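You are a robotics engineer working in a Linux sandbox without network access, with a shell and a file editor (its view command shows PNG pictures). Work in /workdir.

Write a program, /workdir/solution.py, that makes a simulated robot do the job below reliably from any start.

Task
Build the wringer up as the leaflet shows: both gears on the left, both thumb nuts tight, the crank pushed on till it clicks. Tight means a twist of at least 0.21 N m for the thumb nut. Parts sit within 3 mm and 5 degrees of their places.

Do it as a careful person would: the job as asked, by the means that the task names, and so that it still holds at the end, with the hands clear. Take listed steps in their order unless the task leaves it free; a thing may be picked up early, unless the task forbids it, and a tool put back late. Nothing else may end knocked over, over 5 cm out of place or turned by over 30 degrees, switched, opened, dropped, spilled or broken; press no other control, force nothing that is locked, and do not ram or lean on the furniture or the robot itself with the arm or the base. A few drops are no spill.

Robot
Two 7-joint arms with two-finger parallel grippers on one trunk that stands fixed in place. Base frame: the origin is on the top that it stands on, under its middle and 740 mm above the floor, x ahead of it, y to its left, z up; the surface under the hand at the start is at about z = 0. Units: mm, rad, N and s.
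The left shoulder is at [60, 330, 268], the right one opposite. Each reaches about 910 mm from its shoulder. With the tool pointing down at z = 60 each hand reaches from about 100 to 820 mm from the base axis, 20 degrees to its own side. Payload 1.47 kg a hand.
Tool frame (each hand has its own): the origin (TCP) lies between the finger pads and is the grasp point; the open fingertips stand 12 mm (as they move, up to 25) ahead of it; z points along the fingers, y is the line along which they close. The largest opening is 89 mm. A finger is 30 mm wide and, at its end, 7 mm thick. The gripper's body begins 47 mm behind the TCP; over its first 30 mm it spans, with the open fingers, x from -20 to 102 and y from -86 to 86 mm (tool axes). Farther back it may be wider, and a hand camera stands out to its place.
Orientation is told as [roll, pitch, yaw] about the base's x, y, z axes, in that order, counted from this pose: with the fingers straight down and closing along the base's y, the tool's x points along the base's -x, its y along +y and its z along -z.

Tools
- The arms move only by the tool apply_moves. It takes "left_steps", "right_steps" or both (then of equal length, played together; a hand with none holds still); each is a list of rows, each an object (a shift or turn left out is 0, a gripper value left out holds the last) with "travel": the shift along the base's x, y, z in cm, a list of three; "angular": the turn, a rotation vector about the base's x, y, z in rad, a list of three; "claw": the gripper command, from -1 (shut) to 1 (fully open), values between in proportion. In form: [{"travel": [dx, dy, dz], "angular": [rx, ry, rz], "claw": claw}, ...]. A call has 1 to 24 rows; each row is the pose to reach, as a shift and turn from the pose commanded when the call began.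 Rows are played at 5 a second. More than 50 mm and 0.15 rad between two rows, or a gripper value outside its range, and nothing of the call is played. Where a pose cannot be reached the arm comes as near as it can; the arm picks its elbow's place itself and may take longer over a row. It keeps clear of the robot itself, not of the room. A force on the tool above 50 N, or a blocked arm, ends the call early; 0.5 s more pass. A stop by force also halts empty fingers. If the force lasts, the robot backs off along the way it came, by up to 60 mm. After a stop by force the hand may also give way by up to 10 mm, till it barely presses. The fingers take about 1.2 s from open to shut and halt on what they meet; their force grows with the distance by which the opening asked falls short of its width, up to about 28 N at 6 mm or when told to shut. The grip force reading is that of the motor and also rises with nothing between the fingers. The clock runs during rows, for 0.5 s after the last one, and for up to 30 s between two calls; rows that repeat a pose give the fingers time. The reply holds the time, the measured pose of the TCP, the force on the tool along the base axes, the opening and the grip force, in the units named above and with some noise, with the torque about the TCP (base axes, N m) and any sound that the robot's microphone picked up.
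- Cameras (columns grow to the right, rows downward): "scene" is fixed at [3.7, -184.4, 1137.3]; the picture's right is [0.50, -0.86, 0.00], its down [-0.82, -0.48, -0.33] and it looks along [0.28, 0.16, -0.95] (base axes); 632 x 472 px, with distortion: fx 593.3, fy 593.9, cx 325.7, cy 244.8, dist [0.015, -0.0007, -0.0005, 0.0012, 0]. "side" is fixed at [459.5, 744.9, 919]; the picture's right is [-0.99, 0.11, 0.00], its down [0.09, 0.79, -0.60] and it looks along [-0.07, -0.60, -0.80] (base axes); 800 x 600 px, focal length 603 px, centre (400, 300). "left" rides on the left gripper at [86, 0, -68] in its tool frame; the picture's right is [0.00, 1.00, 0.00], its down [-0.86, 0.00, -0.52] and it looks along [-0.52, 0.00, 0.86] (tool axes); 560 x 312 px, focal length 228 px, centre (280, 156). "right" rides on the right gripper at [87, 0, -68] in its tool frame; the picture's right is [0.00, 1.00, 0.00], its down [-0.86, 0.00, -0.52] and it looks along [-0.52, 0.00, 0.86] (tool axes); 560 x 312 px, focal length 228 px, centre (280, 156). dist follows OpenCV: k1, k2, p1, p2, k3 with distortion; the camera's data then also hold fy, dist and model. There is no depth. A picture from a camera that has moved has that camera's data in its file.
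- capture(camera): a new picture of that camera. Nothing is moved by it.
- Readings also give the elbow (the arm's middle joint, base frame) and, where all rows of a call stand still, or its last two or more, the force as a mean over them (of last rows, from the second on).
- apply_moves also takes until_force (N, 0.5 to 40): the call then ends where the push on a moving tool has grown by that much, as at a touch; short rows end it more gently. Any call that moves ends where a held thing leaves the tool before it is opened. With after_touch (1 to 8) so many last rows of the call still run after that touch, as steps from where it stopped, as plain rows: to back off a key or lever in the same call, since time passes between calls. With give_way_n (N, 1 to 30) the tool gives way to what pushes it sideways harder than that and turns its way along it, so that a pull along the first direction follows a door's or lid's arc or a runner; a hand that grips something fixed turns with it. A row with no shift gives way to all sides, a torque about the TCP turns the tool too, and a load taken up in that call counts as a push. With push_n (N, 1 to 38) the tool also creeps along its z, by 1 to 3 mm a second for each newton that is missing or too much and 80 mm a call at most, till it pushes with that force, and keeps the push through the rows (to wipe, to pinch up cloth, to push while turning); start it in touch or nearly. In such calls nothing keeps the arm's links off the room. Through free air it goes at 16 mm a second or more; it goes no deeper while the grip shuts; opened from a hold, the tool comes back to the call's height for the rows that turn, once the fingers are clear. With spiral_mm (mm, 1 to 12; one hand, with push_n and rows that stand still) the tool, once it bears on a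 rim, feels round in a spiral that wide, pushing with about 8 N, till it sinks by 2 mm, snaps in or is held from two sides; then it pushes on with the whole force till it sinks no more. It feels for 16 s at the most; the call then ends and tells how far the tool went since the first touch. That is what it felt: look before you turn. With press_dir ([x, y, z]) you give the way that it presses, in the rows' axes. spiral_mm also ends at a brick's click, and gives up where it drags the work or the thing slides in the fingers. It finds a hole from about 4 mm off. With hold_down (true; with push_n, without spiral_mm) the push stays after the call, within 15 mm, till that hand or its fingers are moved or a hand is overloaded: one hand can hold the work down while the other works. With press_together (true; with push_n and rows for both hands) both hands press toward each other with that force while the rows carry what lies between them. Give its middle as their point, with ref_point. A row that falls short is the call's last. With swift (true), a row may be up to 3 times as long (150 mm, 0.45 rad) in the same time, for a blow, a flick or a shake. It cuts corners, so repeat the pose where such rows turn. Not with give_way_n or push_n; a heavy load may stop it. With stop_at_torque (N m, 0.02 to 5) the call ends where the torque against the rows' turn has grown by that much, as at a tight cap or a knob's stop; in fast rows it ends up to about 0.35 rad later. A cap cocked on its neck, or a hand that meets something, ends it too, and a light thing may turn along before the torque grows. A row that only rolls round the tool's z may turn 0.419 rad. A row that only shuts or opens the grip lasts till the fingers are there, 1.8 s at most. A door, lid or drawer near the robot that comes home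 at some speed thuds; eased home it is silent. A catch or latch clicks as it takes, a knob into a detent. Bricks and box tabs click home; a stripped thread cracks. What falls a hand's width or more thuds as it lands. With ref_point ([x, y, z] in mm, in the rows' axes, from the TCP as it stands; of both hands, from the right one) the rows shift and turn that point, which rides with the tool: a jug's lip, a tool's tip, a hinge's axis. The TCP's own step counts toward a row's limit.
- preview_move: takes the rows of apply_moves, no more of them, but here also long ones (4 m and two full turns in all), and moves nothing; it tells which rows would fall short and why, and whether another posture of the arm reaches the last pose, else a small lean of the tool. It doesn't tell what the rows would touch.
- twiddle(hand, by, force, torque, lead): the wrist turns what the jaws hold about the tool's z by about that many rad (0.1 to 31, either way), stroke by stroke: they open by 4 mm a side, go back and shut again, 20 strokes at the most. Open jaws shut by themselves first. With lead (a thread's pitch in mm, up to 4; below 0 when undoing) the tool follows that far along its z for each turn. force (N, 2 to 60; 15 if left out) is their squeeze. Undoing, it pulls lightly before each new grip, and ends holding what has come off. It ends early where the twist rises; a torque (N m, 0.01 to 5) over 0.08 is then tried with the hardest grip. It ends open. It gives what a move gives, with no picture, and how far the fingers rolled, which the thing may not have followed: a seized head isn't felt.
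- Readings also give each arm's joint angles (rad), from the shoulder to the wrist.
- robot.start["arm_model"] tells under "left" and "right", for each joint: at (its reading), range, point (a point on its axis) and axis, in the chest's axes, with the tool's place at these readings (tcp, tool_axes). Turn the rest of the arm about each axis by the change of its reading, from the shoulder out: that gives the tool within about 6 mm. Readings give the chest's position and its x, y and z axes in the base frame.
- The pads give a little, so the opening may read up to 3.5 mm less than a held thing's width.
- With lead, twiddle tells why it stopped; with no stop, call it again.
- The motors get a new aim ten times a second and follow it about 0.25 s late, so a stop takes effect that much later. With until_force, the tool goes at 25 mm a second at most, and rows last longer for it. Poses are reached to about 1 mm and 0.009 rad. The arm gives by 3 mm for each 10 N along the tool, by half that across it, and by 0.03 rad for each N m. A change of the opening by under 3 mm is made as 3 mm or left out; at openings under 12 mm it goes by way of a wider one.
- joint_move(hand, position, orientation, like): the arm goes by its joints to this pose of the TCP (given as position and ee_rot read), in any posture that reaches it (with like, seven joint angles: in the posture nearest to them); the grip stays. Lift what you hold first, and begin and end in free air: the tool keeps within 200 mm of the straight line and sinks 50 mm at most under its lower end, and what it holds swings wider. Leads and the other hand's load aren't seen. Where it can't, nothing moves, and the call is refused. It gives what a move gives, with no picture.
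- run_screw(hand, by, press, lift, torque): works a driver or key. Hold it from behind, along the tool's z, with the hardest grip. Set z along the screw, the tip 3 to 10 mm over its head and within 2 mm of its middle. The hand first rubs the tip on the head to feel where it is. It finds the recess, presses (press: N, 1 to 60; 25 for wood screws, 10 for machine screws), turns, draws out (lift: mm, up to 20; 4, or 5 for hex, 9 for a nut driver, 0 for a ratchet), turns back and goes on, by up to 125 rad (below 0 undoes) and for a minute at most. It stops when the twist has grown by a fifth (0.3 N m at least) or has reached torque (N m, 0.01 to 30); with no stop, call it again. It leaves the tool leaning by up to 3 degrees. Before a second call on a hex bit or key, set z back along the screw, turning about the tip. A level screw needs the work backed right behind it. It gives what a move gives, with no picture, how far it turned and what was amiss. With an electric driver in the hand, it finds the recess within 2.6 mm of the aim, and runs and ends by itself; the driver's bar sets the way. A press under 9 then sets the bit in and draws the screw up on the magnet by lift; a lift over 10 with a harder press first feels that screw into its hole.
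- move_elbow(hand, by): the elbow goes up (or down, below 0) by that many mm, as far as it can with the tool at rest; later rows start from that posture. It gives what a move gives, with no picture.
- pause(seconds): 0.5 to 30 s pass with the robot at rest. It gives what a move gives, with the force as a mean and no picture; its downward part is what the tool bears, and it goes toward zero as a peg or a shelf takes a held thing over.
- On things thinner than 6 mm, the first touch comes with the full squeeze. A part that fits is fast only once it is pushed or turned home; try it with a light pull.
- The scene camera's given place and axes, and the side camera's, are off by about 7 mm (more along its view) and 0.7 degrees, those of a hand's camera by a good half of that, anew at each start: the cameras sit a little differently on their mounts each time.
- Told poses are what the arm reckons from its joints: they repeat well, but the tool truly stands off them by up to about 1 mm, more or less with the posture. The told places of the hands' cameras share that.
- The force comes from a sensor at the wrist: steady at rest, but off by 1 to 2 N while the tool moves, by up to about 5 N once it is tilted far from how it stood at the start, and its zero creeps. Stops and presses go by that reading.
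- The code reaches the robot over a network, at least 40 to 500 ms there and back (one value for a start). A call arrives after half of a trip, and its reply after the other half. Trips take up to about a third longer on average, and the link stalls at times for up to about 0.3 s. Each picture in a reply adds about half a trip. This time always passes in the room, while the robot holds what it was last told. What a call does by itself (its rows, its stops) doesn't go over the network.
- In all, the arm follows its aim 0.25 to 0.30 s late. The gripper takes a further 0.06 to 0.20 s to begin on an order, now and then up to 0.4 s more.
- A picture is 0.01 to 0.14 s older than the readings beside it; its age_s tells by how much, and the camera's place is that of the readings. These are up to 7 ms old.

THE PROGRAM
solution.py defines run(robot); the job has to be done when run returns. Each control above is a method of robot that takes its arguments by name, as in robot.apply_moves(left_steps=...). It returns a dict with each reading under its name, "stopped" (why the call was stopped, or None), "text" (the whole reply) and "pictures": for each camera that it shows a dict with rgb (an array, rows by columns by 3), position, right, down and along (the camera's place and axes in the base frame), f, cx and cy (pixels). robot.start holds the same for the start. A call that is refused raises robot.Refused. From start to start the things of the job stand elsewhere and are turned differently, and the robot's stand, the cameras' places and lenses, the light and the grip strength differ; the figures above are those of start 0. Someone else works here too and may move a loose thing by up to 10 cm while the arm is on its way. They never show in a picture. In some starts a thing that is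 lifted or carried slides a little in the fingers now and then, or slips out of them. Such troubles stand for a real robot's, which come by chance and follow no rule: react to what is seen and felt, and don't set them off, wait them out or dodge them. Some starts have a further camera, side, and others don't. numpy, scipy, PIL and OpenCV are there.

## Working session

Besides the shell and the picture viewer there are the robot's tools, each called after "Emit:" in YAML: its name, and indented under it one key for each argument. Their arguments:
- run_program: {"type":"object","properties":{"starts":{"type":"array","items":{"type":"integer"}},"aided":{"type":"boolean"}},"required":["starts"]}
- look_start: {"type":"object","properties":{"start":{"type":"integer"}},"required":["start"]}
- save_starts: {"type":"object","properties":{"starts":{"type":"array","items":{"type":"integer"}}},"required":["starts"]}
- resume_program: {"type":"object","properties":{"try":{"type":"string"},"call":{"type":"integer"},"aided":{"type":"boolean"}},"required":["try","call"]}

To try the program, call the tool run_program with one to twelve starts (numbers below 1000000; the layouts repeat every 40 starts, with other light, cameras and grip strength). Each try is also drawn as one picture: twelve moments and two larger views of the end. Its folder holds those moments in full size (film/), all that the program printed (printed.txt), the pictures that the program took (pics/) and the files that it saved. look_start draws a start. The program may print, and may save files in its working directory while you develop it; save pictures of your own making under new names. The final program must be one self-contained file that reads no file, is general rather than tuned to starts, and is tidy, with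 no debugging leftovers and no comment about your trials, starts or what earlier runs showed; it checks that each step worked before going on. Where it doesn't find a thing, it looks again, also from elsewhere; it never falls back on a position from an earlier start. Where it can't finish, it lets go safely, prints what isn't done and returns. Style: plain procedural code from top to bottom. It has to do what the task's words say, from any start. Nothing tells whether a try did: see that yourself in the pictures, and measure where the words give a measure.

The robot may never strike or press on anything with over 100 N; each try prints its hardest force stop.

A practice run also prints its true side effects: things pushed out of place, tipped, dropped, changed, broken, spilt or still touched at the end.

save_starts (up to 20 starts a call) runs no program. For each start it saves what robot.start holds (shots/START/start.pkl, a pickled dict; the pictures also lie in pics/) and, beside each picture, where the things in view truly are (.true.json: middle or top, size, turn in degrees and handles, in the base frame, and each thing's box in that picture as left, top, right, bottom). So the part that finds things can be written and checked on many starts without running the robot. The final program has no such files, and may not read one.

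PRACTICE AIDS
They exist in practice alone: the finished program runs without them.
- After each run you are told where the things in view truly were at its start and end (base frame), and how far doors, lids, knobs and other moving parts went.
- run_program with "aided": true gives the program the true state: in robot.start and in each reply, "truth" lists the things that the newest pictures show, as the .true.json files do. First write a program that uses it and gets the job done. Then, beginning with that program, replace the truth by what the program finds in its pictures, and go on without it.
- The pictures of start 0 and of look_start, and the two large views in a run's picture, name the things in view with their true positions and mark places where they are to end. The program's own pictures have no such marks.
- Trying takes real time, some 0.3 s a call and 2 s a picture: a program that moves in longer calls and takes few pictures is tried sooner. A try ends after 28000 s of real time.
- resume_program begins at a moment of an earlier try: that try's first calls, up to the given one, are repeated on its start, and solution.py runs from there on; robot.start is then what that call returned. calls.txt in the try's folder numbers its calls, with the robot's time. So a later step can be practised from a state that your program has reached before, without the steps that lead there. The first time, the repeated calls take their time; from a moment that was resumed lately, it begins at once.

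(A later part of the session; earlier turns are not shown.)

```bash
cd /workdir; cat src/35_move.py; cat dev.py; cat rp.py; cat lg.sh; cat ed.py
```

```text
# ---------------------------------------------------------------- moving

def act(control, **arguments):
    """Calls a control of the robot, and notices when a carried part is gone."""
    try:
        world.reading = getattr(world.robot, control)(**arguments)
    except world.robot.Refused as reason:
        raise Refusal(str(reason)) from reason
    world.sounds += "".join(line for line in world.reading["text"].split("\n") if line.startswith("heard"))
    if control in ("joint_move", "twiddle") or world.reading["stopped"]:
        world.commanded = {hand: tool_of(hand) for hand in HANDS}
    for hand, part in world.load.items():
        gone = "left the tool" in (world.reading["stopped"] or "") and opening_of(hand) < 2
        if part is not None and (gone or opening_of(hand) < part.width - 6):
            let_go(part, sure=False)
            raise Setback(f"the {part.kind.name} left the {hand} hand")
    return world.reading


def let_go(part, sure):
    """Enters in the map that a part is no longer held."""
    world.load[part.hand] = None
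    part.pose, part.hand, part.sure = tool_of(part.hand) @ part.grip, None, sure


def glide(hand, target, step=25.0, guard=None, **options):
    """Moves the tool in a straight line; tells whether it arrived without a stop."""
    if guard:
        options["until_force"] = guard
    while True:
        start = world.commanded[hand]
        travel, spin = difference(start, target)
        count = int(max(np.linalg.norm(travel) / step, np.linalg.norm(spin) / 0.08)) + 1
        shares = np.arange(1, min(count, 24) + 1) / count
        rows = [{"travel": (travel * share / 10).tolist(), "angular": (spin * share).tolist()} for share in shares]
        expected = blend(start, target, shares[-1])
        stopped = act("apply_moves", **{hand + "_steps": rows}, **options)["stopped"]
        arrived = not stopped and apart(tool_of(hand), expected) < 6
        world.commanded[hand] = blend(expected, tool_of(hand), 0.3 if arrived else 1)
        if not arrived or count <= 24:
            return arrived


def set_opening(hand, width):
    claw = float(np.clip(2 * width / WIDE_OPEN - 1, -1, 1))
    act("apply_moves", **{hand + "_steps": [{"claw": claw}] * 2})


def go(plan):
    """Brings a hand by its joints to the start of a planned track, with the other arm out of the way."""
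    hand, longest, refusals = plan.hand, np.inf, 0
    if between(*placed_balls(hand, plan.track, plan.rows), *other_arm(hand)).min() < 0:
        park(OTHER[hand])
    for attempt in range(9):
        if np.abs(joints_of(hand) - plan.track[0]).max() < 0.02:
            return
        if refusals > 1 and plan is not world.parking[hand]:
            break
        stops = route(hand, plan.track[0], longest, 110 + 40 * attempt)
        if stops is None:
            if attempt == 1 and plan is not world.parking[hand] and not world.way_out[OTHER[hand]]:
                park(OTHER[hand])
            continue
        for joints, tool in zip(stops, tool_poses(world.arms[hand], stops)):
            angles = Rotation.from_matrix(tool[:3, :3] @ FINGERS_DOWN).as_euler("xyz")
            try:
                reply = act("joint_move", hand=hand, position=tool[:3, 3].tolist(), orientation=angles.tolist(),
                            like=joints.tolist())
            except Refusal:
                longest = max(0.6 * stride(joints - joints_of(hand)), 0.45)
                refusals += np.allclose(joints, plan.track[0])
                break
            longest = np.inf
            if reply["stopped"]:
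                raise Setback(f"the {hand} arm was stopped on its way: {reply['stopped']}")
        else:
            return
    world.misses.append(plan)
    raise Setback(f"no clear way for the {hand} arm")


def park(hand):
    go(world.parking[hand])


def plan_parking(hand):
    track, rows = PARKED[None], hand_balls(WIDE_OPEN)
    return Record(hand=hand, path=tool_poses(world.arms[hand], track), track=track, rows=rows,
                  balls=claimed(hand, track, rows))


def camera_pose(target, reach, heading, dip, roll=0):
    """A camera that looks at the target from a distance, along a heading and so many degrees downward."""
    level = pose(rotation=np.column_stack([-Y, -Z, X]))
    return pose(target) @ turn(Z, heading) @ turn(Y, dip) @ level @ turn(Z, roll) @ shift(z=-reach)


def aim(hand, camera, company=None):
    """A plan that puts a hand's camera at this pose, or None."""
    tool = camera @ invert(world.lenses[hand] @ world.mounts[hand])
    return posture(hand, [tool], hand_balls(WIDE_OPEN), obstacles() + world.unknown + [CLUTTER], TRANSIT_GAP, company)


def aims(hand, target, stances, company=None):
    """The plans that look at a target from all round, for pairs of distance and dip."""
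    cameras = [camera_pose(target, reach, heading, dip, roll)
               for (reach, dip), heading, roll in itertools.product(stances, range(0, 360, 45), (0, 180))]
    return list(filter(None, (aim(hand, camera, company) for camera in cameras)))


def effort(plan):
    return plan.cost + 0.15 * np.abs(plan.track[0] - joints_of(plan.hand)).max()


def go_to_any(plans):
    """Opens the hand at the first of these plans that can be reached; gives that hand in a list, or none."""
    for plan in plans[:4]:
        with contextlib.suppress(Setback):
            go(plan)
            if opening_of(plan.hand) < WIDE_OPEN - 4:
                set_opening(plan.hand, WIDE_OPEN)
            return [plan.hand]
    return []


def view_from(plans):
    return snap(*go_to_any(plans))


def wake_up(robot):
    start = robot.start
    world.robot, world.reading, world.dice = robot, start, np.random.default_rng(0)
    world.arms = {hand: model_arm(start, hand) for hand in HANDS}
    world.mounts, world.load = {hand: np.eye(4) for hand in HANDS}, dict.fromkeys(HANDS)
    world.lenses = {hand: invert(tool_of(hand)) @ told_camera(start["pictures"][hand]) for hand in HANDS}
    world.optics = {hand: {"focal": picture["f"], "centre": np.array([picture["cx"], picture["cy"]]) - 0.5,
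                           "size": np.array(picture["rgb"].shape[1::-1])}
                    for hand, picture in start["pictures"].items()}
    world.parts, world.racks, world.unknown, world.fixtures = [], [], [], [Record(shape=MAST, pose=np.eye(4))]
    world.way_out, world.misses, world.sounds = dict.fromkeys(HANDS), [], ""
    world.commanded = {hand: tool_of(hand) for hand in HANDS}
    world.parking = {hand: plan_parking(hand) for hand in HANDS}




# ======== development only
import pickle, time, traceback, base64, zlib, io, sys
RESUME = None
_log = open('log.txt', 'w'); _shots = []; _n = [0]
np.set_printoptions(suppress=True, precision=1, linewidth=200)
def say(*a):
    _log.write(f"[{_n[0]} {world.reading['time']:.0f}] " + ' '.join(str(x) for x in a) + '\n'); _log.flush()
def rv(m): return np.r_[m[:3, 3], np.degrees(Rotation.from_matrix(m[:3, :3]).as_rotvec())]
class Spy:
    def __init__(s, r): s.r, s.start, s.Refused = r, r.start, r.Refused
    def __getattr__(s, name):
        def call(**k):
            try: r = getattr(s.r, name)(**k)
            except s.r.Refused as e:
                say('REFUSED', name, k.get('hand'), str(e)[:300])
                if name == 'joint_move':
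                    h = k['hand']; g = pose(k['position'], Rotation.from_euler('xyz', k['orientation']).as_matrix() @ FINGERS_DOWN); tr, sp = difference(tool_of(h), g)
                    say('   from', joints_of(h).round(2).tolist(), 'to', np.round(k['like'], 2).tolist(), 'other', joints_of(OTHER[h]).round(2).tolist(), rv(g))
                    try: say('   preview', s.r.preview_move(**{h + '_steps': [{'travel': (tr / 10).tolist(), 'angular': sp.tolist()}]})['text'][:600].replace('\n', ' / ')); _n[0] += 1
                    except s.r.Refused as e2: say('   preview refused', str(e2)[:200])
                raise
            _n[0] += 1
            if name == 'capture':
                h = k['camera']; _shots.append((_n[0], h, {**r['pictures'][h], 'rgb': cv2.imencode('.png', r['pictures'][h]['rgb'])[1]}, {a: b for a, b in world.reading.items() if a not in ('pictures', 'text')}, r.get('truth')))
            else:
                extra = [l for l in r['text'].split('\n') if not l.startswith(('time:', 'left_', 'right_', 'chest', 'left joints allow', 'right joints allow', 'head pan', 'hardest press', 'stops so far'))]
                if r['stopped'] or extra:
                    h = k.get('hand') or ('left' if 'left_steps' in k else 'right')
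                    say('  ', name, h, r[h + '_position'], r[h + '_ft_force'], r[h + '_gripper_width'], '|', ' / '.join(extra)[:400] or r['stopped'])
            return r
        return call
class _P(pickle.Pickler):
    def persistent_id(s, o):
        for i, k in enumerate(KINDS + [FRAME]):
            if o is k: return ('k', i)
            if o is k.shape: return ('s', i)
class _U(pickle.Unpickler):
    def persistent_load(s, p): k = (KINDS + [FRAME])[p[1]]; return k if p[0] == 'k' else k.shape
def _state():
    f = io.BytesIO(); _P(f).dump({k: v for k, v in vars(world).items() if k not in ('robot', 'reading')}); return zlib.compress(f.getvalue())
def _restore(b): vars(world).update(_U(io.BytesIO(zlib.decompress(b))).load())
_marks = []
def _err(p):
    c = [t for s in _shots[-2:] if s[0] >= _n[0] - 1 for t in s[4] or [] if t['name'].startswith(p.kind.name)]
    if not c: return ''
    m = middle(p); t = min(c, key=lambda t: np.linalg.norm(t['centre'] - m))
    return f"ERR {m - t['centre']} yaw {t['yaw']} tilt {t.get('tilt')}"
def _wrap(name, after, before=None):
    f = globals()[name]
    def g(*a, **k):
        t = time.process_time(); m = before(*a, **k) if before else None
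        if name in ('measure_grip', 'inspect', 'pick_up', 'look_closely', 'find_again'): _marks.append((name, _n[0], _state()))
        r = f(*a, **k); x = after(r, m, *a, **k)
        if x is not None: say(name, x, f'cpu {time.process_time() - t:.1f}')
        return r
    globals()[name] = g
def _step_start(step):
    say('=====', step.name); open(f'ck_{STEPS.index(step):02d}_{_n[0]}.bin', 'wb').write(_state())
_wrap('do_step', lambda r, m, s: 'ok', _step_start)
_wrap('identify', lambda r, m, v, p, k, f: f'{len(v)} views at {p}: {r.kind.name} {r.support:.2f} {middle(r)} up {r.pose[2, :3]}')
_wrap('calibrate', lambda r, m, v: f"{rv(world.frame.pose)} {rv(world.mounts['left'])} {rv(world.mounts['right'])}")
_wrap('pick_up', lambda r, m, p, plan: f'{p.kind.name} {plan.hand} sup {p.support:.2f} moved {(p.pose - m)[:3, 3]} width {p.width} cost {plan.cost:.1f} lean {np.degrees(np.arccos(-plan.path[0][2, 2])):.0f}', lambda p, plan: p.pose)
_wrap('put_down', lambda r, m, p, plan: f'{p.kind.name} at {plan.path[-1][:3, 3]}')
_wrap('measure_grip', lambda r, m, p, h: f'{len(h)} sup {p.support:.2f} change {rv(invert(m) @ p.grip)} at {rv(invert(world.frame.pose) @ p.pose)} {_err(p)}', lambda p, h: p.grip)
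_wrap('post_watcher', lambda r, m, p, plan: f'{r} cam {(outlook(r[0]).camera[:3, 3] - middle(p)).round()}')
_wrap('inspect', lambda r, m, p, s, h: f'{rv(invert(p.pose) @ p.seen)} sup {p.support:.2f} {_err(p)}')
_wrap('insert', lambda r, m, p, s, *a: f'at {rv(invert(world.frame.pose) @ tool_of(p.hand) @ p.grip)} F {world.reading[p.hand + "_ft_force"]}')
_wrap('plan_relay', lambda r, m, *a: r is not None)
_wrap('route', lambda r, m, *a: 'none' if r is None else None)
_wrap('examine', lambda r, m, v, p, *a: f'{p.support:.2f} {(p.pose - m)[:3, 3]}' if a and a[0] == (4, 3, 2) else None, lambda v, p, *a: p.pose)
_wrap('find_again', lambda r, m, p: p.kind.name)
_print = print
def print(*a): say('PRINT', *a); _print(*a)
_run = run
def run(robot):
    global wake_up, map_table
    t = time.time(); world.reading = robot.start
    if RESUME:
        def wake_up(r):
            _restore(base64.b64decode(RESUME[2])); world.robot = r; _n[0] = RESUME[1]; del STEPS[:RESUME[0]]
            world.reading = r.pause(seconds=0.5); world.commanded = {h: tool_of(h) for h in HANDS}
            for p in world.parts: p.shape = p.kind.shape
            for a in world.arms.values(): a.limits[:, 4] = -WRIST_ROLL, WRIST_ROLL
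            world.parking = {h: plan_parking(h) for h in HANDS}
        def map_table(): pass
    try: _run(Spy(robot))
    except BaseException: say(traceback.format_exc()); _print(traceback.format_exc()[-600:])
    say('END real', round(time.time() - t), 'cpu', round(time.process_time()))
    pickle.dump((_shots, _marks), open('shots.pkl', 'wb'))
_wrap('tighten', lambda r, m, h: r)
def _tilts(tag):
    snap(*HANDS)
    th = {(t['name'], tuple(t['centre'])): t for s in _shots[-2:] for t in s[4] or []}
    f = np.round(world.frame.pose[:3, 3], -1)
    say('TILTS', tag, [(n.split()[-2 if 'roller' in n or 'crank' in n else -1][:6], (np.array(c) - f).astype(int).tolist(), t.get('tilt')) for (n, c), t in sorted(th.items()) if n.startswith(('pressure', 'driven', 'top roller', 'crank'))])
_wrap('crank_offset', lambda r, m, *a: np.round(r, 1))
def _final():
    for k in range(2):
        target = carry(world.frame.pose, np.array([0, (110, -110)[k], 148.]))
        h = HANDS[k]; plans = [p for reach in (150, 190) for dip in (5, 15, 30) for roll in (0, 180) for hd in (0, 15, -15) if (p := aim(h, camera_pose(target, reach, (-90, 90)[k] + hd, dip, roll)))]
        view_from(plans); _tilts('end ' + h); park(h)
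_retire = retire
def retire(hand):
    _retire(hand)
    if hand == 'right' and world.parts and all(p.fitted and p.sure for p in world.parts): _final()
# offline replay of a dev run
from lib import *
import zlib,io,__main__
class _U(pickle.Unpickler):
    def persistent_load(s, p): k = (KINDS + [FRAME])[p[1]]; return k if p[0] == 'k' else k.shape
def rv(m): return np.r_[m[:3, 3], np.degrees(Rotation.from_matrix(m[:3, :3]).as_rotvec())]
def restore(b): vars(world).update(_U(io.BytesIO(zlib.decompress(b))).load())
def load(run):
    shots,marks=pickle.load(open(f'/workdir/runs/{run}/shots.pkl','rb'))
    return shots,marks
def pic(sh): return {**sh[2],'rgb':cv2.imdecode(sh[2]['rgb'],1)}
def view_of(sh):
    world.reading=sh[3]; v=make_view(sh[1],pic(sh)); v.rgb=pic(sh)['rgb']; v.truth=sh[4]; v.n=sh[0]; return v
def at(shots,marks,name,n):
    "restore the last mark of that name at or before call n; give the first group of views after it"
    m=[m for m in marks if m[0]==name and m[1]<=n][-1]; restore(m[2])
    g=[s for s in shots if s[0]>m[1]]; vs=[g[0]]+[s for s in g[1:2] if s[0]==g[0][0]+1]
    return [view_of(s) for s in vs]
def overlay(v,things,k=3,others=(),box=None,dots=True):
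    im=cv2.resize(v.rgb[...,::-1],None,fx=k,fy=k,interpolation=cv2.INTER_CUBIC); allp=[]
    for i,t in enumerate(things):
        e=visible_edges(v,t,[o for o in (*things,*others) if o is not t])
        if i==0: allp=e.pixels
        if dots:
          for p,c in zip(e.pixels,e.contour):
            cv2.circle(im,tuple(np.round((p+.5)*k*4-2).astype(int)),4,[(255,0,255) if c else (255,255,0),(0,255,255)][min(i,1)],-1,shift=2)
    if box and len(allp):
        c=(allp.min(0)+allp.max(0))/2*k; x0=int(np.clip(c[0]-box[0]/2,0,im.shape[1]-box[0])); y0=int(np.clip(c[1]-box[1]/2,0,im.shape[0]-box[1])); im=im[y0:y0+box[1],x0:x0+box[0]]
    elif box: im=cv2.resize(im,box)
    return im
def mosaic(ims,cols,name='v/a.png',k=1):
    ims=[cv2.resize(i,None,fx=k,fy=k,interpolation=cv2.INTER_AREA if k<1 else cv2.INTER_CUBIC) if k!=1 else i for i in ims]
    while len(ims)%cols: ims.append(0*ims[0])
    cv2.imwrite(name,np.vstack([np.hstack(ims[i:i+cols]) for i in range(0,len(ims),cols)]))
def held(): return next(p for p in world.load.values() if p)
def tr(v,name): return [(t['centre'],t['yaw'],t.get('tilt')) for t in v.truth or [] if t['name']==name]
#!/bin/bash
# lg.sh run [from-pattern] [width]
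sed -n "/${2:-=====}/,\$p" /workdir/runs/$1/log.txt | sed -e 's/ cpu [0-9.]*$//' -e 's/  */ /g' -e 's/\[ /[/g' -e 's/: the force on the tool changed by as much as was asked.*/ GUARD/' -e 's/stopped in row \([0-9]*\) ([a-z]* hand)/row \1/' -e 's/measure_grip/mg/' -e 's/apply_moves/am/' | grep -v 'do_step ok' | cut -c1-${3:-200}
def sub(p,*pairs):
    p=p if '.' in p else next(__import__('glob').iglob(f'/workdir/src/{p}*.py')); s=open(p).read()
    for a,b in zip(pairs[::2],pairs[1::2]):
        assert s.count(a)==1,(p,s.count(a),a[:70]); s=s.replace(a,b)
    open(p,'w').write(s)
def cut(p,start,end,new):
    "replace from the text start up to (not including) the text end"
    p=p if '.' in p else next(__import__('glob').iglob(f'/workdir/src/{p}*.py')); s=open(p).read()
    assert s.count(start)==1,(p,s.count(start),start); i=s.index(start); j=len(s) if end is None else s.index(end,i+1)
    open(p,'w').write(s[:i]+new+s[j:])
```

```bash
cd /workdir; cat src/40_see.py
```

```text
# ---------------------------------------------------------------- pictures

# Hue and its leeway in degrees, and the saturation from which a colour counts, against the table's grey.
COLOURS = {GREEN: (135, 36, 0.22), BRASS: (36, 16, 0.36), BLUE: (222, 24, 0.34), RED: (5, 11, 0.45),
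           ORANGE: (19, 8, 0.5), TAN: (31, 9, 0.36), CREAM: (44, 22, 0.12)}
KINDRED = {BRASS, TAN, CREAM, ORANGE}, {WHITE, CREAM}, {RED, ORANGE}, {BLUE}
OPPONENTS = np.array([[0.25, 0.25, 0.25], [1.2, -1.2, 0], [0.5, 0.5, -1]], np.float32).T


def told_camera(picture):
    return pose(picture["position"], squared_up([picture["right"], picture["down"], picture["along"]]))


def outlook(hand, *moves):
    """Where a hand's camera is and what of the robot stands before it, now or after moves of hands to joints."""
    stance = {side: joints_of(side) for side in HANDS}
    tools, widths = {side: tool_of(side) for side in HANDS}, {side: opening_of(side) for side in HANDS}
    for side, joints in moves:
        stance[side], tools[side] = joints, tool_poses(world.arms[side], joints[None])[0]
        widths[side] = widths[side] if world.load[side] else WIDE_OPEN
    arms = [placed_balls(side, stance[side][None], np.zeros((0, 4))) for side in HANDS]
    return Record(hand=hand, tool=tools[hand], camera=tools[hand] @ world.lenses[hand] @ world.mounts[hand],
                  **world.optics[hand],
                  screens=[Record(shape=gripper(round(widths[side]), side != hand), pose=tools[side])
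                           for side in HANDS],
                  balls=np.vstack([np.column_stack([points[0], radii]) for points, radii in arms]))


def make_view(hand, picture):
    """The outlook with its picture, whose colours are set against the table's grey."""
    rgb = cv2.GaussianBlur(picture["rgb"].astype(np.float32), (0, 0), 0.7) + 2
    level = rgb.mean(2)
    grey = (np.abs(np.log(rgb / level[..., None])).max(2) < 0.16) & (level > 60) & (rgb.max(2) < 245)
    if grey.sum() > 500:
        rgb = rgb / np.median(rgb[grey & (level >= np.median(level[grey]))], 0)
    else:
        rgb = rgb / np.percentile(level, 80)
    view = outlook(hand)
    view.told = told_camera(picture)
    view.camera = view.told @ world.mounts[hand]
    view.hsv, view.opponent, view.likeness = cv2.cvtColor(np.float32(rgb), cv2.COLOR_RGB2HSV), rgb @ OPPONENTS, {}
    view.glare = np.clip(level / 25 - 7.9, 0, 1) * np.clip(view.hsv[..., 2] * 8 - 9, 0, 1)
    return view


def snap(*hands):
    act("pause", seconds=0.5)
    return [make_view(hand, world.robot.capture(camera=hand)["pictures"][hand]) for hand in hands]


def likeness(view, tint):
    """From 0 to 1, how well each pixel suits a tint."""
    if tint not in view.likeness:
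        hue, saturation, value = view.hsv.transpose(2, 0, 1)
        if tint in COLOURS:
            wanted, leeway, least = COLOURS[tint]
            off = ((hue - wanted + 180) % 360 - 180) / leeway
            suits = np.exp(-off ** 4) * np.clip(saturation / least * 1.4 - 0.8, 0, 1) * np.clip(value * 14 - 0.8, 0, 1)
        else:
            suits = np.clip(value * 5 - 0.8, 0, 1)
        if tint in (BRASS, RED, TAN, CREAM):
            suits = np.maximum(suits, view.glare)
        if tint in (STEEL, CREAM, WHITE):
            suits = suits * np.clip(5 - saturation * 10, 0, 1)
        view.likeness[tint] = (np.clip(2 - value * 3, 0, 1) if tint == DARK else suits).astype(np.float32)
    return view.likeness[tint]


def project(view, points):
    local = carry(invert(view.camera), points)
    depth = np.maximum(local[..., 2], 1e-3)
    return local[..., :2] / depth[..., None] * view.focal + view.centre, depth


def on_level(view, pixels, height):
    """Where the rays through these pixels come down to a height."""
    rays = np.column_stack([(pixels - view.centre) / view.focal, np.ones(len(pixels))]) @ view.camera[:3, :3].T
    eye = view.camera[:3, 3]
    return eye + rays * ((eye[2] - height) / np.maximum(-rays[:, 2], 1e-3))[:, None]


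def sample(image, pixels):
    return map_coordinates(image, [pixels[..., 1], pixels[..., 0]], order=1, mode="nearest")


def warp(image, pixels, border=cv2.BORDER_CONSTANT):
    return cv2.remap(np.float32(image), np.float32(pixels), None, cv2.INTER_LINEAR, borderMode=border)


def in_sight(view, points, things, rim=4):
    """Which points lie in the picture with neither the robot nor one of the things before them."""
    pixels, depth = project(view, points)
    seen = (depth > 25) & (pixels > rim).all(1) & (pixels < view.size - 1 - rim).all(1)
    eye = view.camera[:3, 3]
    for grow, group in ((0.8, view.screens), (-0.2, things)):
        for thing in group:
            back = invert(thing.pose)
            seen[seen] = ~blocked(thing.shape, carry(back, eye), carry(back, points[seen]), grow)
    rays, centres = points[seen] - eye, view.balls[:, :3] - eye
    length = np.linalg.norm(rays, axis=1, keepdims=True)
    along = np.clip(rays @ centres.T / length, 0, length)
    seen[seen] = ((centres ** 2).sum(1) - along * (2 * rays @ centres.T / length - along)
                  > (view.balls[:, 3] + 4) ** 2).all(1)
    return seen


# ---------------------------------------------------------------- fitting solids to edges

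def visible_edges(view, thing, others, spacing=2.5):
    """Points along the edges of a thing that the view shows, with their normals in the picture."""
    shape, eye = thing.shape, carry(invert(thing.pose), view.camera[:3, 3])
    rows = np.vstack([creases(shape), limbs(shape, eye)])
    pixel = np.linalg.norm(rows[:, :3] - eye, axis=1) / view.focal
    rows = rows[np.diff(np.floor(np.cumsum(np.minimum(EDGE_STEP / pixel / spacing, 1))), prepend=0) > 0]
    rows = rows[in_sight(view, carry(thing.pose, rows[:, :3]), [thing, *others])]
    rays = rows[:, :3] - eye
    across = np.cross(unit(rays), rows[:, 3:6])
    weight = np.linalg.norm(across, axis=1)
    across = unit(across * np.sign((across * rows[:, 6:9]).sum(1, keepdims=True)))
    pixel = np.linalg.norm(rays, axis=1, keepdims=True) / view.focal
    contour, near_contour = (~blocked(shape, eye, eye + 3 * (rays + across * step), 0) for step in (0.3, 3 * pixel))
    use = (contour | ~near_contour) & (weight > 0.25)
    points = carry(thing.pose, rows[use, :3])
    pixels, depth = project(view, points)
    along = unit(project(view, points + 0.1 * rows[use, 3:6] @ thing.pose[:3, :3].T)[0] - pixels)
    normal = along[:, ::-1] * [1, -1]
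    outward = project(view, points + 0.1 * across[use] @ thing.pose[:3, :3].T)[0] - pixels
    normal *= np.sign((normal * outward).sum(1, keepdims=True))
    slope = np.column_stack([normal * view.focal, -(normal * (pixels - view.centre)).sum(1)]) / depth[:, None]
    return Record(points=points, pixels=pixels, normal=normal, slope=slope @ view.camera[:3, :3].T,
                  tint=rows[use, 9].astype(int), contour=contour[use],
                  weight=weight[use] * np.where(contour[use], 1, 0.5) * np.clip(EDGE_STEP / pixel[use, 0] / 2, 1, 2))


def edge_profiles(view, edges, reach):
    """For steps along each normal: where exactly an edge peaks there, and how much it looks like the thing's."""
    steps = np.arange(-reach - 2, reach + 2.1, 0.5)
    pixels = edges.pixels[:, None] + steps[:, None] * edges.normal[:, None]
    colour = np.stack([sample(view.opponent[..., channel], pixels) for channel in range(3)], 2)
    suits = np.zeros(pixels.shape[:2])
    for tint in set(edges.tint):
        suits[edges.tint == tint] = sample(likeness(view, tint), pixels[edges.tint == tint])
    change = np.linalg.norm(colour[:, 4:-2] - colour[:, 2:-4], axis=2)
    before, here, after = change[:, :-2], change[:, 1:-1], change[:, 2:]
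    inner, outer = suits[:, :-8], suits[:, 8:]
    lone = (edges.contour & (edges.tint != WHITE) & (edges.tint != STEEL))[:, None]
    strength = here / np.clip(colour[:, 4:-4, 0] + 0.3, 0.5, 1)
    strength = np.clip(strength / 0.08 - 0.2, 0, 1) * (0.7 + 0.3 * np.minimum(strength / 0.25, 1))
    merit = (here >= before) & (here > after)
    merit = merit * strength * np.minimum(1.3 * inner, 1) * (1 - 0.6 * outer * lone)
    return steps[4:-4] + 0.25 * (before - after) / np.minimum(before - 2 * here + after, -1e-6), merit


def twist_rows(edges, pivot):
    """How far each edge point moves in the picture for a shift and a turn in the pivot's axes."""
    axes = pivot[:3, :3]
    return np.hstack([edges.slope @ axes, np.cross(edges.points - pivot[:3, 3], edges.slope) @ axes])


def leeway(mm, degrees):
    return np.concatenate([np.broadcast_to(mm, 3), np.radians(np.broadcast_to(degrees, 3))])


def fit(views, thing, spread, reaches, pivot=None, anchors=(), others=(), view_spread=(0.05, 0.01),
        mount_spread=(0.01, 0.005)):
    """Moves a thing, the hands and their cameras, each within its spread, till the edges suit the pictures.

    spread holds in the pivot's axes. The anchors stand still and lend their edges; the others only hide.
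    A thing in a hand goes with that hand's view. Gives the thing's pose, the share of its outline that
    the pictures bear out, its uncertainty and the corrections of the cameras' mounts.
    """
    pivot = pose(middle(thing)) if pivot is None else pivot
    spreads = np.concatenate([spread] + [leeway(*mount_spread)] * 2 + [leeway(*view_spread)] * len(views))
    change = np.zeros((len(spreads) // 6, 6))
    links = [[(3 + index, view.tool), (1 + HANDS.index(view.hand), view.camera)] for index, view in enumerate(views)]
    own_links = [link[0] for link, view in zip(links, views) if view.hand == getattr(thing, "hand", None)][-1:]
    own_links.append((0, pivot))

    def moved(start, chain):
        for block, about in chain[::-1]:
            start = nudge(about, change[block]) @ invert(about) @ start
        return start

    for reach in reaches:
        now = Record(shape=thing.shape, pose=moved(thing.pose, own_links))
        rows, found, merit, weight, outline = [], [], [], [], []
        for view, chain in zip(views, links):
            view = Record(**{**vars(view), "camera": moved(view.camera, chain)})
            for subject in (now, *anchors):
                edges = visible_edges(view, subject, [one for one in (now, *anchors, *others) if one is not subject],
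                                      2.5 if subject is now else 5)
                block_rows = np.zeros((len(edges.points), *change.shape))
                for sign, (block, about) in [(-1, link) for link in chain] + [(1, link) for link in own_links]:
                    if sign < 0 or subject is now:
                        block_rows[:, block] += sign * twist_rows(edges, about)
                places, merits = edge_profiles(view, edges, reach)
                rows.append(block_rows.reshape(-1, len(spreads)))
                found.append(places)
                merit.append(merits)
                weight.append(edges.weight * np.where(edges.tint == STEEL, 0.4, 1))
                outline.append(edges.contour * np.where(edges.tint == thing.shape.tint[0], 1, 0.5) * (subject is now))
        rows, found, merit, weight, outline = map(np.concatenate, (rows, found, merit, weight, outline))
        step, every = np.zeros(len(spreads)), np.arange(len(rows))
        for width in reach * np.array([0.6, 0.5, 0.4, 0.3]):
            scores = merit * np.exp(-0.5 * ((found - (rows @ step)[:, None]) / width) ** 2)
            best = scores.argmax(1)
            weighted = rows.T * (weight * scores[every, best] / max(width, 0.8) ** 2)
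            information = weighted @ rows + np.diag(spreads ** -2.0)
            step = np.linalg.solve(information, weighted @ found[every, best] - change.ravel() / spreads ** 2)
        change += step.reshape(-1, 6)
    borne = (merit * (np.abs(found - (rows @ step)[:, None]) < 1.2)).max(1, initial=0)
    return Record(pose=moved(thing.pose, own_links), support=np.minimum(borne / 0.5, 1) @ outline / (outline.sum() + 2),
                  seen=outline.sum(), doubt=np.sqrt(np.diag(np.linalg.inv(information))[:6]),
                  mounts={hand: nudge(np.eye(4), change[1 + index]) for index, hand in enumerate(HANDS)})


# ---------------------------------------------------------------- finding things

def rested(kind, down, height=0):
    """The pose of a kind that lies with this direction down, its middle over the origin."""
    axis = np.cross(down, -Z)
    tilt = turn(unit(axis) if axis.any() else Y, np.degrees(np.arccos(np.clip(down @ -Z, -1, 1))))
    points = carry(tilt, hulls(kind.shape).reshape(-1, 3))
    centre = carry(tilt, (kind.shape.low + kind.shape.high) / 2)
    return shift(-centre[0], -centre[1], height - points[:, 2].min()) @ tilt


def shows_alike(view, points, tint):
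    """Which rays to these points first meet a known thing that could be taken for a tint."""
    alike = np.zeros(len(points), bool)
    for thing in sorted([part for part in world.parts if part.sure] + [world.leaflet], key=lambda one: middle(one)[2]):
        back = invert(thing.pose)
        hit = blocked(thing.shape, carry(back, view.camera[:3, 3]), carry(back, points), 1.5)
        alike[hit] = thing is world.leaflet or any({tint, thing.shape.tint[0]} <= group for group in KINDRED)
    return alike


def open_ground(view, things, level=0, tint=None, within=950):
    """The pixels that show a level with nothing known before it, nor anything like a tint behind it."""
    columns, lines = np.meshgrid(*(np.arange(1.5, size, 4) for size in view.size))
    pixels = np.column_stack([columns.ravel(), lines.ravel()])
    points = on_level(view, pixels, level + 11)
    free = in_sight(view, points, things, 0) & (np.linalg.norm(points - view.camera[:3, 3], axis=1) < within)
    if level:
        free[free] = ~shows_alike(view, on_level(view, pixels[free], 0), tint)
    return cv2.resize(free.reshape(lines.shape).astype(np.float32), tuple(view.size)) > 0.99


def brightness(view, tint):
    """A picture in which things of a tint stand out as bright."""
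    if tint in (WHITE, CREAM):
        pale = np.log(view.hsv[..., 2] + 0.15) * 2.5 + likeness(view, CREAM) * 0.3
        return pale - 2 * (1 - likeness(view, WHITE))
    return likeness(view, tint)


def outline_match(view, kind, free, place, lies, slide):
    """Slides each way to lie over the level around a place; gives for each the best score and its pose.

    The score is the share of the outline that lies on a step up to the kind's colour.
    """
    eye, size = view.camera[:3, 3], np.linalg.norm(kind.shape.high - kind.shape.low)
    cell = max(project(view, place)[1] / view.focal * 0.8, size / 90)
    pieces = hulls(kind.shape)[kind.shape.tint == kind.tint]
    outlines = []
    for lie in lies:
        rays = carry(shift(*place[:2]) @ lie, pieces) - eye
        outlines.append((eye + rays * (place[2] - eye[2]) / np.minimum(rays[..., 2:], -20) - place)[..., :2] / cell)
    half, margin = int(min(np.abs(outlines).max(), 120)) + 2, int(slide / cell) + 1
    grid = np.arange(-half - margin, half + margin + 1) * cell
    pixels = project(view, place + np.stack([*np.meshgrid(grid, grid), np.zeros((len(grid),) * 2)], 2))[0]
    flat, known = warp(brightness(view, kind.tint), pixels, cv2.BORDER_REPLICATE), warp(free, pixels)
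    down, right = np.gradient(cv2.GaussianBlur(flat, (0, 0), 0.8))
    scale = known / np.maximum(np.hypot(down, right), 0.14)
    flux = -np.gradient(down * scale, axis=0) - np.gradient(right * scale, axis=1)
    filled = (np.clip(flat, 0, 1) - 1) * known if kind.tint in COLOURS and kind.tint != CREAM else 0 * flat
    results = []
    for lie, outline in zip(lies, outlines):
        stencil = np.zeros((2 * half + 1,) * 2, np.uint8)
        for piece in outline:
            cv2.fillConvexPoly(stencil, cv2.convexHull(np.round((piece + half) * 16).astype(np.int32)), 1, shift=4)
        stencil = cv2.GaussianBlur(stencil.astype(np.float32), (0, 0), 0.6)
        length = np.hypot(*np.gradient(stencil)).sum() + 1
        scores = cv2.matchTemplate(flux / length + filled / (stencil.sum() + 1), stencil, cv2.TM_CCORR)
        line, column = np.unravel_index(scores.argmax(), scores.shape)
        results.append((float(scores.max()), shift(*place[:2] + (np.array([column, line]) - margin) * cell) @ lie))
    return results


def detect(view, kind, free, near, lie, angles, slide):
    """The best score and pose of a thing of this kind that lies so near a place."""
    found = shift(*near[:2]) @ lie
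    for turns, reach in ((angles, slide), ((-6, -3, 0, 3, 6) if len(angles) > 1 else (0,), 8)):
        place = middle(Record(shape=kind.shape, pose=found))
        lies = [turn(Z, angle) @ shift(*-place[:2]) @ found for angle in turns]
        score, found = max(outline_match(view, kind, free, place, lies, reach), key=lambda one: one[0])
    return score, found


def search_upright(views, kind, xs, ys):
    """Tries a large thing at each place of a grid, facing the robot, and fits it where its edges step most."""
    rows = creases(kind.shape)
    rows = rows[rows[:, 9] == kind.tint]
    rows = rows[::len(rows) // 90]
    pairs = np.stack([rows[:, :3] - 7 * rows[:, 6:9], rows[:, :3] + 7 * rows[:, 6:9]])
    grid = np.array([(x, y, 0) for x in xs for y in ys], np.float32)
    images = [np.pad(np.where(open_ground(view, [], within=1e9), brightness(view, kind.tint), np.nan), 1,
                     constant_values=np.nan) for view in views]
    best = -np.inf, None
    for angle in range(-12, 13, 3):
        lie, total = turn(Z, angle) @ rested(kind, kind.rests[0]), 0
        for view, image in zip(views, images):
            pixels = project(view, carry(lie, pairs)[:, :, None] + grid)[0]
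            pixels = np.clip(pixels + 1.5, 0, view.size + 1).astype(int)
            inner, outer = image[pixels[..., 1], pixels[..., 0]]
            total = total + np.nansum(np.clip(inner - outer, -0.5, 0.5), 0)
        best = max(best, (total.max(), pose(grid[total.argmax()]) @ lie), key=lambda one: one[0])
    return fit(views, Record(shape=kind.shape, pose=best[1]), leeway((10, 10, 1), (0.2, 0.2, 3)), (6, 4, 3, 2),
               mount_spread=(2, 0.3))


def plan_look(target, reach, span, aside_of):
    """Plans for a steep, clear view of the ground within span of the target, well aside of some views."""
    ground = target + span * np.array([X, Y, -X, -Y, 0 * X])
    plans = []
    for farther, dip in ((1, 80), (1, 62), (1.3, 80), (1, 48), (1.3, 60), (1.6, 72), (1.5, 42)):
        for plan in aims("left", target, [(reach * farther, dip)]) + aims("right", target, [(reach * farther, dip)]):
            view = outlook(plan.hand, (plan.hand, plan.track[0]))
            view.screens = [view.screens[HANDS.index(plan.hand)]]
            if all(unit(target - other.camera[:3, 3]) @ view.camera[:3, 2] < 0.86 for other in aside_of):
                plan.hidden = 1 - in_sight(view, ground, tall_things()).mean()
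                plan.cost += 4 * plan.hidden + farther - dip / 40
                plans.append(plan)
        if any(plan.hidden == 0 for plan in plans):
            break
    return sorted(plans, key=effort)
```

```bash
cd /workdir; cat src/45_map.py
```

```text
# ---------------------------------------------------------------- the map of the table

RAISED = range(12, 180, 13)


def new_part(kind, place=None):
    return Record(kind=kind, shape=kind.shape, pose=place, hand=None, sure=False, fitted=False, support=0)


def is_large(kind):
    return np.max(kind.shape.high - kind.shape.low) > 60


def heading_of(matrix):
    return np.degrees(np.arctan2(-matrix[0, 1], matrix[1, 1]))


def tall_things(without=None):
    return [thing for thing in obstacles(without) if carry(thing.pose, corners(thing.shape))[:, 2].max() > 27]


def map_cells(height):
    xs, ys = np.arange(0, 800, MAP_CELL), world.frame.pose[1, 3] + np.arange(-WORK_SPAN, WORK_SPAN, MAP_CELL)
    return np.stack(np.broadcast_arrays(xs[:, None], ys, float(height)), 2)


def overhead(views, height, level=0, tint=None):
    """The mean of the views as seen from straight above, sharp at a height over a level.

    It leaves out the known things, and all that is not seen against the table.
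    """
    points, total, weights, count = map_cells(level + height), 0, 1e-9, 0
    for view in views:
        pixels, depth = project(view, points)
        behind = (on_level(view, pixels.reshape(-1, 2), 0).reshape(points.shape) - points[0, 0]) / MAP_CELL
        weight = warp(open_ground(view, obstacles(), level, tint), pixels) * warp(world.table, behind[..., 1::-1])
        weight = (weight * (depth > 50) * (300 / np.maximum(depth, 100)) ** 2)[..., None]
        total = total + weight * warp(cv2.cvtColor(view.hsv, cv2.COLOR_HSV2RGB), pixels)
        weights, count = weights + weight, count + (weight[..., 0] > 0.01)
    return Record(known=count > bool(level), likeness={}, glare=0,
                  hsv=cv2.cvtColor(np.float32(total / weights), cv2.COLOR_RGB2HSV))


def map_top(views):
    """Notes which cells of the map lie on the table."""
    world.table = np.ones(map_cells(0).shape[:2], bool)
    plan, brush = overhead(views, 0), np.ones((5, 5), np.uint8)
    grey = cv2.erode(np.uint8(plan.known & (plan.hsv[..., 1] < 0.3)), brush)
    outline = max(cv2.findContours(grey, cv2.RETR_EXTERNAL, cv2.CHAIN_APPROX_SIMPLE)[0], key=cv2.contourArea)
    world.table = cv2.erode(cv2.fillConvexPoly(0 * grey, cv2.convexHull(outline), 1), brush) > 0


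def patch_scores(views, kind, level):
    """For each cell of the map, how much it looks like the middle of a patch of a kind's colour and size."""
    points = carry(rested(kind, kind.rests[0], 0 if level else kind.rack), hulls(kind.shape)[kind.shape.tint == kind.tint])
    extent, large = np.ptp(points, axis=(0, 1))[:2], is_large(kind)
    plan = overhead(views, points[..., 2].mean() if large else 10, level, kind.tint)
    bright = brightness(plan, kind.tint)
    if kind.tint in (WHITE, CREAM):
        bright = np.clip(bright - np.median(bright[plan.known]), -0.2, 1)
    bright, extent = np.float32(bright * plan.known), extent if large else np.minimum(extent, 20)
    scores = []
    for angle in range(0, 180, 6 if large else 180):
        core, whole = (cv2.fillConvexPoly(np.zeros((121, 121), np.float32), np.int32(
            cv2.boxPoints(((60, 60), extent / MAP_CELL + rim, angle)).round()), 1) for rim in (0, 9))
        scores.append(cv2.filter2D(bright, -1, core / core.sum() - 0.7 * (whole - core) / (whole - core).sum()))
    bearers = [world.frame] + world.racks + [part for part in world.parts if part.sure]
    borne = not level or room(map_cells(level), 0.45 * extent.max() + 18, bearers) < 0
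    return np.max(scores, 0) * borne


def leads(views, kind, levels):
    """Places on these levels where a part of a kind may lie, the likeliest first."""
    scores, cells, places = np.array([patch_scores(views, kind, level) for level in levels]), map_cells(0), []
    while len(places) < 12 and scores.max() > 0.08:
        index, *cell = np.unravel_index(scores.argmax(), scores.shape)
        places.append(cells[tuple(cell)] + levels[index] * Z)
        scores[:, np.linalg.norm(cells - cells[tuple(cell)], axis=2) < (40 if is_large(kind) else 26)] = 0
    return places


def showing(views, thing, most=4):
    """The nearest views in which a good part of the thing is in sight."""
    points = carry(thing.pose, balls(thing.shape)[:, :3])
    shares = [in_sight(view, points, tall_things(thing)).mean() for view in views]
    ranges = [apart(view.camera, thing.pose) / max(share, 0.01) for view, share in zip(views, shares)]
    return [views[index] for index in np.argsort(ranges)[:most] if shares[index] > 0.3]


def examine(views, part, reaches=(5, 3, 2), spread=None):
    """Fits a part to the views that show it; without a spread in its own axes, it keeps its height and tilt."""
    views, part.support = showing(views, part), 0
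    if views:
        pivot = pose(middle(part), part.pose[:3, :3])
        if spread is None:
            pivot = pose(middle(part)) @ turn(Z, heading_of(part.pose))
            spread = leeway((6, 6, 2), (0.7, 2, 4)) if part.kind is BOARD else leeway((6, 6, 0.4), (0.5, 0.5, 10))
        result = fit(views, part, spread, reaches, pivot, others=tall_things(part), view_spread=(0.6, 0.08))
        part.pose, part.support = result.pose, result.support
        part.pose = shift(z=max(-lowest(part), 0)) @ part.pose


def guesses(views, place, kinds):
    """Parts of these kinds, lying in any way near a place, fitted to the views; the best first."""
    sightings, level = [], place[2]
    for view, kind in itertools.product(views, kinds):
        free, slide = open_ground(view, obstacles(), level, kind.tint), 38 if is_large(kind) else 22
        centre = pose(kind.shape.centre[kind.shape.tint == kind.tint].mean(0))
        for down, height in itertools.product(kind.rests, {level or kind.rack, level}):
            angles = np.arange(0, max(kind.turns, 1) if down @ Z < -0.99 else 360, 10)
            score, found = detect(view, kind, free, place, rested(kind, down, height), angles, slide)
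            sightings.append((score, new_part(kind, found)))
            if kind.turns == 360:
                about = pose((found @ centre)[:3, 3])
                sightings.append((score, new_part(kind, about @ HALF_TURNS[1] @ invert(about) @ found)))
    parts = [part for _, part in sorted(sightings, key=lambda sighting: -sighting[0])[:6 * len(views)]]
    for part in parts:
        examine(views, part)
    return sorted(parts, key=lambda part: -part.support - 0.04 * part.pose[2, 2])


def propped(views, part, tries):
    """The part at any height and tilt, as where it leans on something, that suits the views best."""
    size, rows = part.shape.high - part.shape.low, balls(part.shape)
    spread = np.concatenate([np.full(3, 8), np.minimum(22 / np.sqrt(size @ size - size ** 2), 0.4)])
    if part.kind.twins is ROLLS:
        spread[4] = 1e-3
    for share in np.linspace(1, 0.3, tries):
        about = pose(middle(part), part.pose[:3, :3])
        trial = new_part(part.kind, nudge(about, share * spread * world.dice.normal(size=6)) @ invert(about) @ part.pose)
        examine(views, trial, (8, 5, 3, 2), spread)
        if trial.support > part.support and room(carry(trial.pose, rows[:, :3]), rows[:, 3], tall_things()).min() > -3:
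            part = trial
    return part


def identify(views, place, kinds, fallen):
    """The part that suits the views best near a place; a fallen one need not lie flat."""
    parts = guesses(views, place, kinds)
    if not fallen or len(views) < 2 or parts[0].support > 0.88:
        return parts[0]
    best = propped(views, max((propped(views, part, 10) for part in parts[:4]), key=lambda part: part.support), 30)
    return best if best.support > max(parts[0].support + 0.06, 0.72) else parts[0]


def unfitted(kind):
    return [part for part in world.parts if part.kind is kind and not part.fitted]


def missing(kinds):
    return [part for part in world.parts if part.kind in kinds and not part.sure]


def claim(found):
    """Enters a sighting in the map, with the rack that it lies on."""
    for part in missing([found.kind])[:1]:
        first_sight = part.pose is None
        part.pose, part.support, part.sure = found.pose, found.support, True
        if part.kind.turns == 180 and part.pose[1, 1] < 0:
            part.pose = part.pose @ HALF_TURNS[1]
        level = pose(part.pose[:3, 3]) @ turn(Z, heading_of(part.pose))
        if first_sight and part.kind.rack and carry(part.pose, corners(part.shape))[:, 2].min() > 7:
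            world.racks.append(Record(shape=CRADLE if part.kind in (DRIVEN, TOP) else RACK, pose=level))


def look_closely(place, kinds):
    """Looks at a place, from up to three sides, till it is clear what lies there; gives the views."""
    views, fallen = [], any(part.pose is not None for part in missing(kinds))
    for enough in (np.inf if fallen else 0.86, 0.74, 0.62):
        more = view_from(plan_look(place + 10 * Z, 280 if is_large(kinds[0]) else 200, 25, views))
        if not more:
            break
        views += more
        found = identify(views, place, kinds, fallen)
        if any(np.linalg.norm(middle(found) - middle(part)) < 14 for part in world.parts if part.sure):
            break
        if found.support > enough:
            claim(found)
        if not 0.25 + 0.1 * len(views) - 0.15 * fallen < found.support <= enough:
            break
    return views


def follow_leads(views, levels=(0,)):
    fresh = []
    for kinds in FAMILIES:
        if views and missing(kinds):
            for place in leads(views, kinds[0], levels)[:len(missing(kinds)) + 2]:
                if missing(kinds) and room(place[None] + 12 * Z, 0, [part for part in world.parts if part.sure]) > 4:
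                    fresh += look_closely(place, kinds)
    return fresh


def survey(centre, scatter):
    """Views of the whole table from high above."""
    views = []
    for hand in HANDS:
        side = np.sign(world.arms[hand].shoulder[1])
        for x, y in ((190, 560), (470, 500), (470, 170), (200, 130)):
            target = np.array([x, centre + side * y, 0]) + world.dice.uniform(-1, 1, 3) * [scatter, scatter, 0]
            views += view_from(sorted(aims(hand, target, ((450, 85), (520, 70))), key=effort))
        park(hand)
    return views


def calibrate(views):
    """Looks at the frame from very different sides, to learn how the cameras sit on the hands."""
    for hand in HANDS:
        plans = aims(hand, middle(world.frame), ((290, 55), (300, 85), (380, 45), (480, 35)))
        chosen = sorted(plans, key=effort)[:1]
        while len(chosen) < min(5, len(plans)):
            chosen.append(max(plans, key=lambda plan: min(
                np.linalg.norm(difference(plan.path[0], other.path[0])[1]) for other in chosen) - 0.5 * plan.cost))
        views += [view for plan in chosen for view in view_from([plan])]
        park(hand)
    result = fit(views, world.frame, leeway((5, 5, 0.6), (0.05, 0.05, 2)), (6, 4, 3, 2, 2), others=[world.leaflet],
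                 view_spread=(0.5, 0.08), mount_spread=((3, 3, 6), 0.4))
    world.frame.pose, world.mounts = result.pose, result.mounts
    for view in views:
        view.camera = view.told @ world.mounts[view.hand]


def map_table():
    """Finds the frame, the leaflet and the parts. What lies beyond them is kept clear of, unseen."""
    world.unknown = [Record(shape=solid([box(220, 1200, -1500, 1500, 0, 270, DARK)]), pose=np.eye(4))]
    for hand in HANDS:
        park(hand)
    views = []
    for scatter in (0, 80, 120):
        views += survey(0, scatter)
        frame = search_upright(views, FRAME, np.arange(150, 650, 10), np.arange(-600, 600, 10))
        x, y = frame.pose[:2, 3]
        leaflet = search_upright(views, LEAFLET, x + np.arange(100, 500, 10), y + np.arange(-300, 300, 10))
        if min(frame.support, leaflet.support) > 0.4:
            break
    else:
        raise Setback("the frame and its leaflet were not found")
    world.frame = Record(shape=FRAME.shape, pose=frame.pose)
    world.leaflet = Record(shape=LEAFLET_STAND, pose=leaflet.pose)
    world.unknown = [Record(shape=solid([box(220, 1200, side * WORK_SPAN, side * 2000, 0, 270, DARK)]), pose=shift(y=y))
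                     for side in BOTH]
    world.fixtures += [world.frame, world.leaflet]
    calibrate(views)
    map_top(views)
    world.unknown = [zone for zone, rim in zip(world.unknown, (-8, 8)) if world.table[:, rim].any()]
    world.parts = [new_part(kind) for kind in KINDS for _ in range(kind.count)]
    follow_leads(follow_leads(views))


def look_around(thing, sides):
    views = []
    for _ in range(sides):
        views += view_from(plan_look(middle(thing) * [1, 1, 0] + 30 * Z, 360, 110, views))
    return views


def find_again(part):
    """Looks for a part where it was last known to be, and then all over the table and on the frame."""
    for sides, scatter in ((1, 0), (3, 0), (3, 40), (4, 80), (4, 120))[0 if part.pose is not None else 2:]:
        views = survey(np.clip(world.frame.pose[1, 3], -200, 200), scatter) if scatter else []
        views += look_around(world.frame if scatter else part, sides)
        for levels in ((0,), RAISED)[:sides]:
            follow_leads(views, levels)
            if part.sure:
                return
    raise Loss(f"the {part.kind.name} was not found")
```

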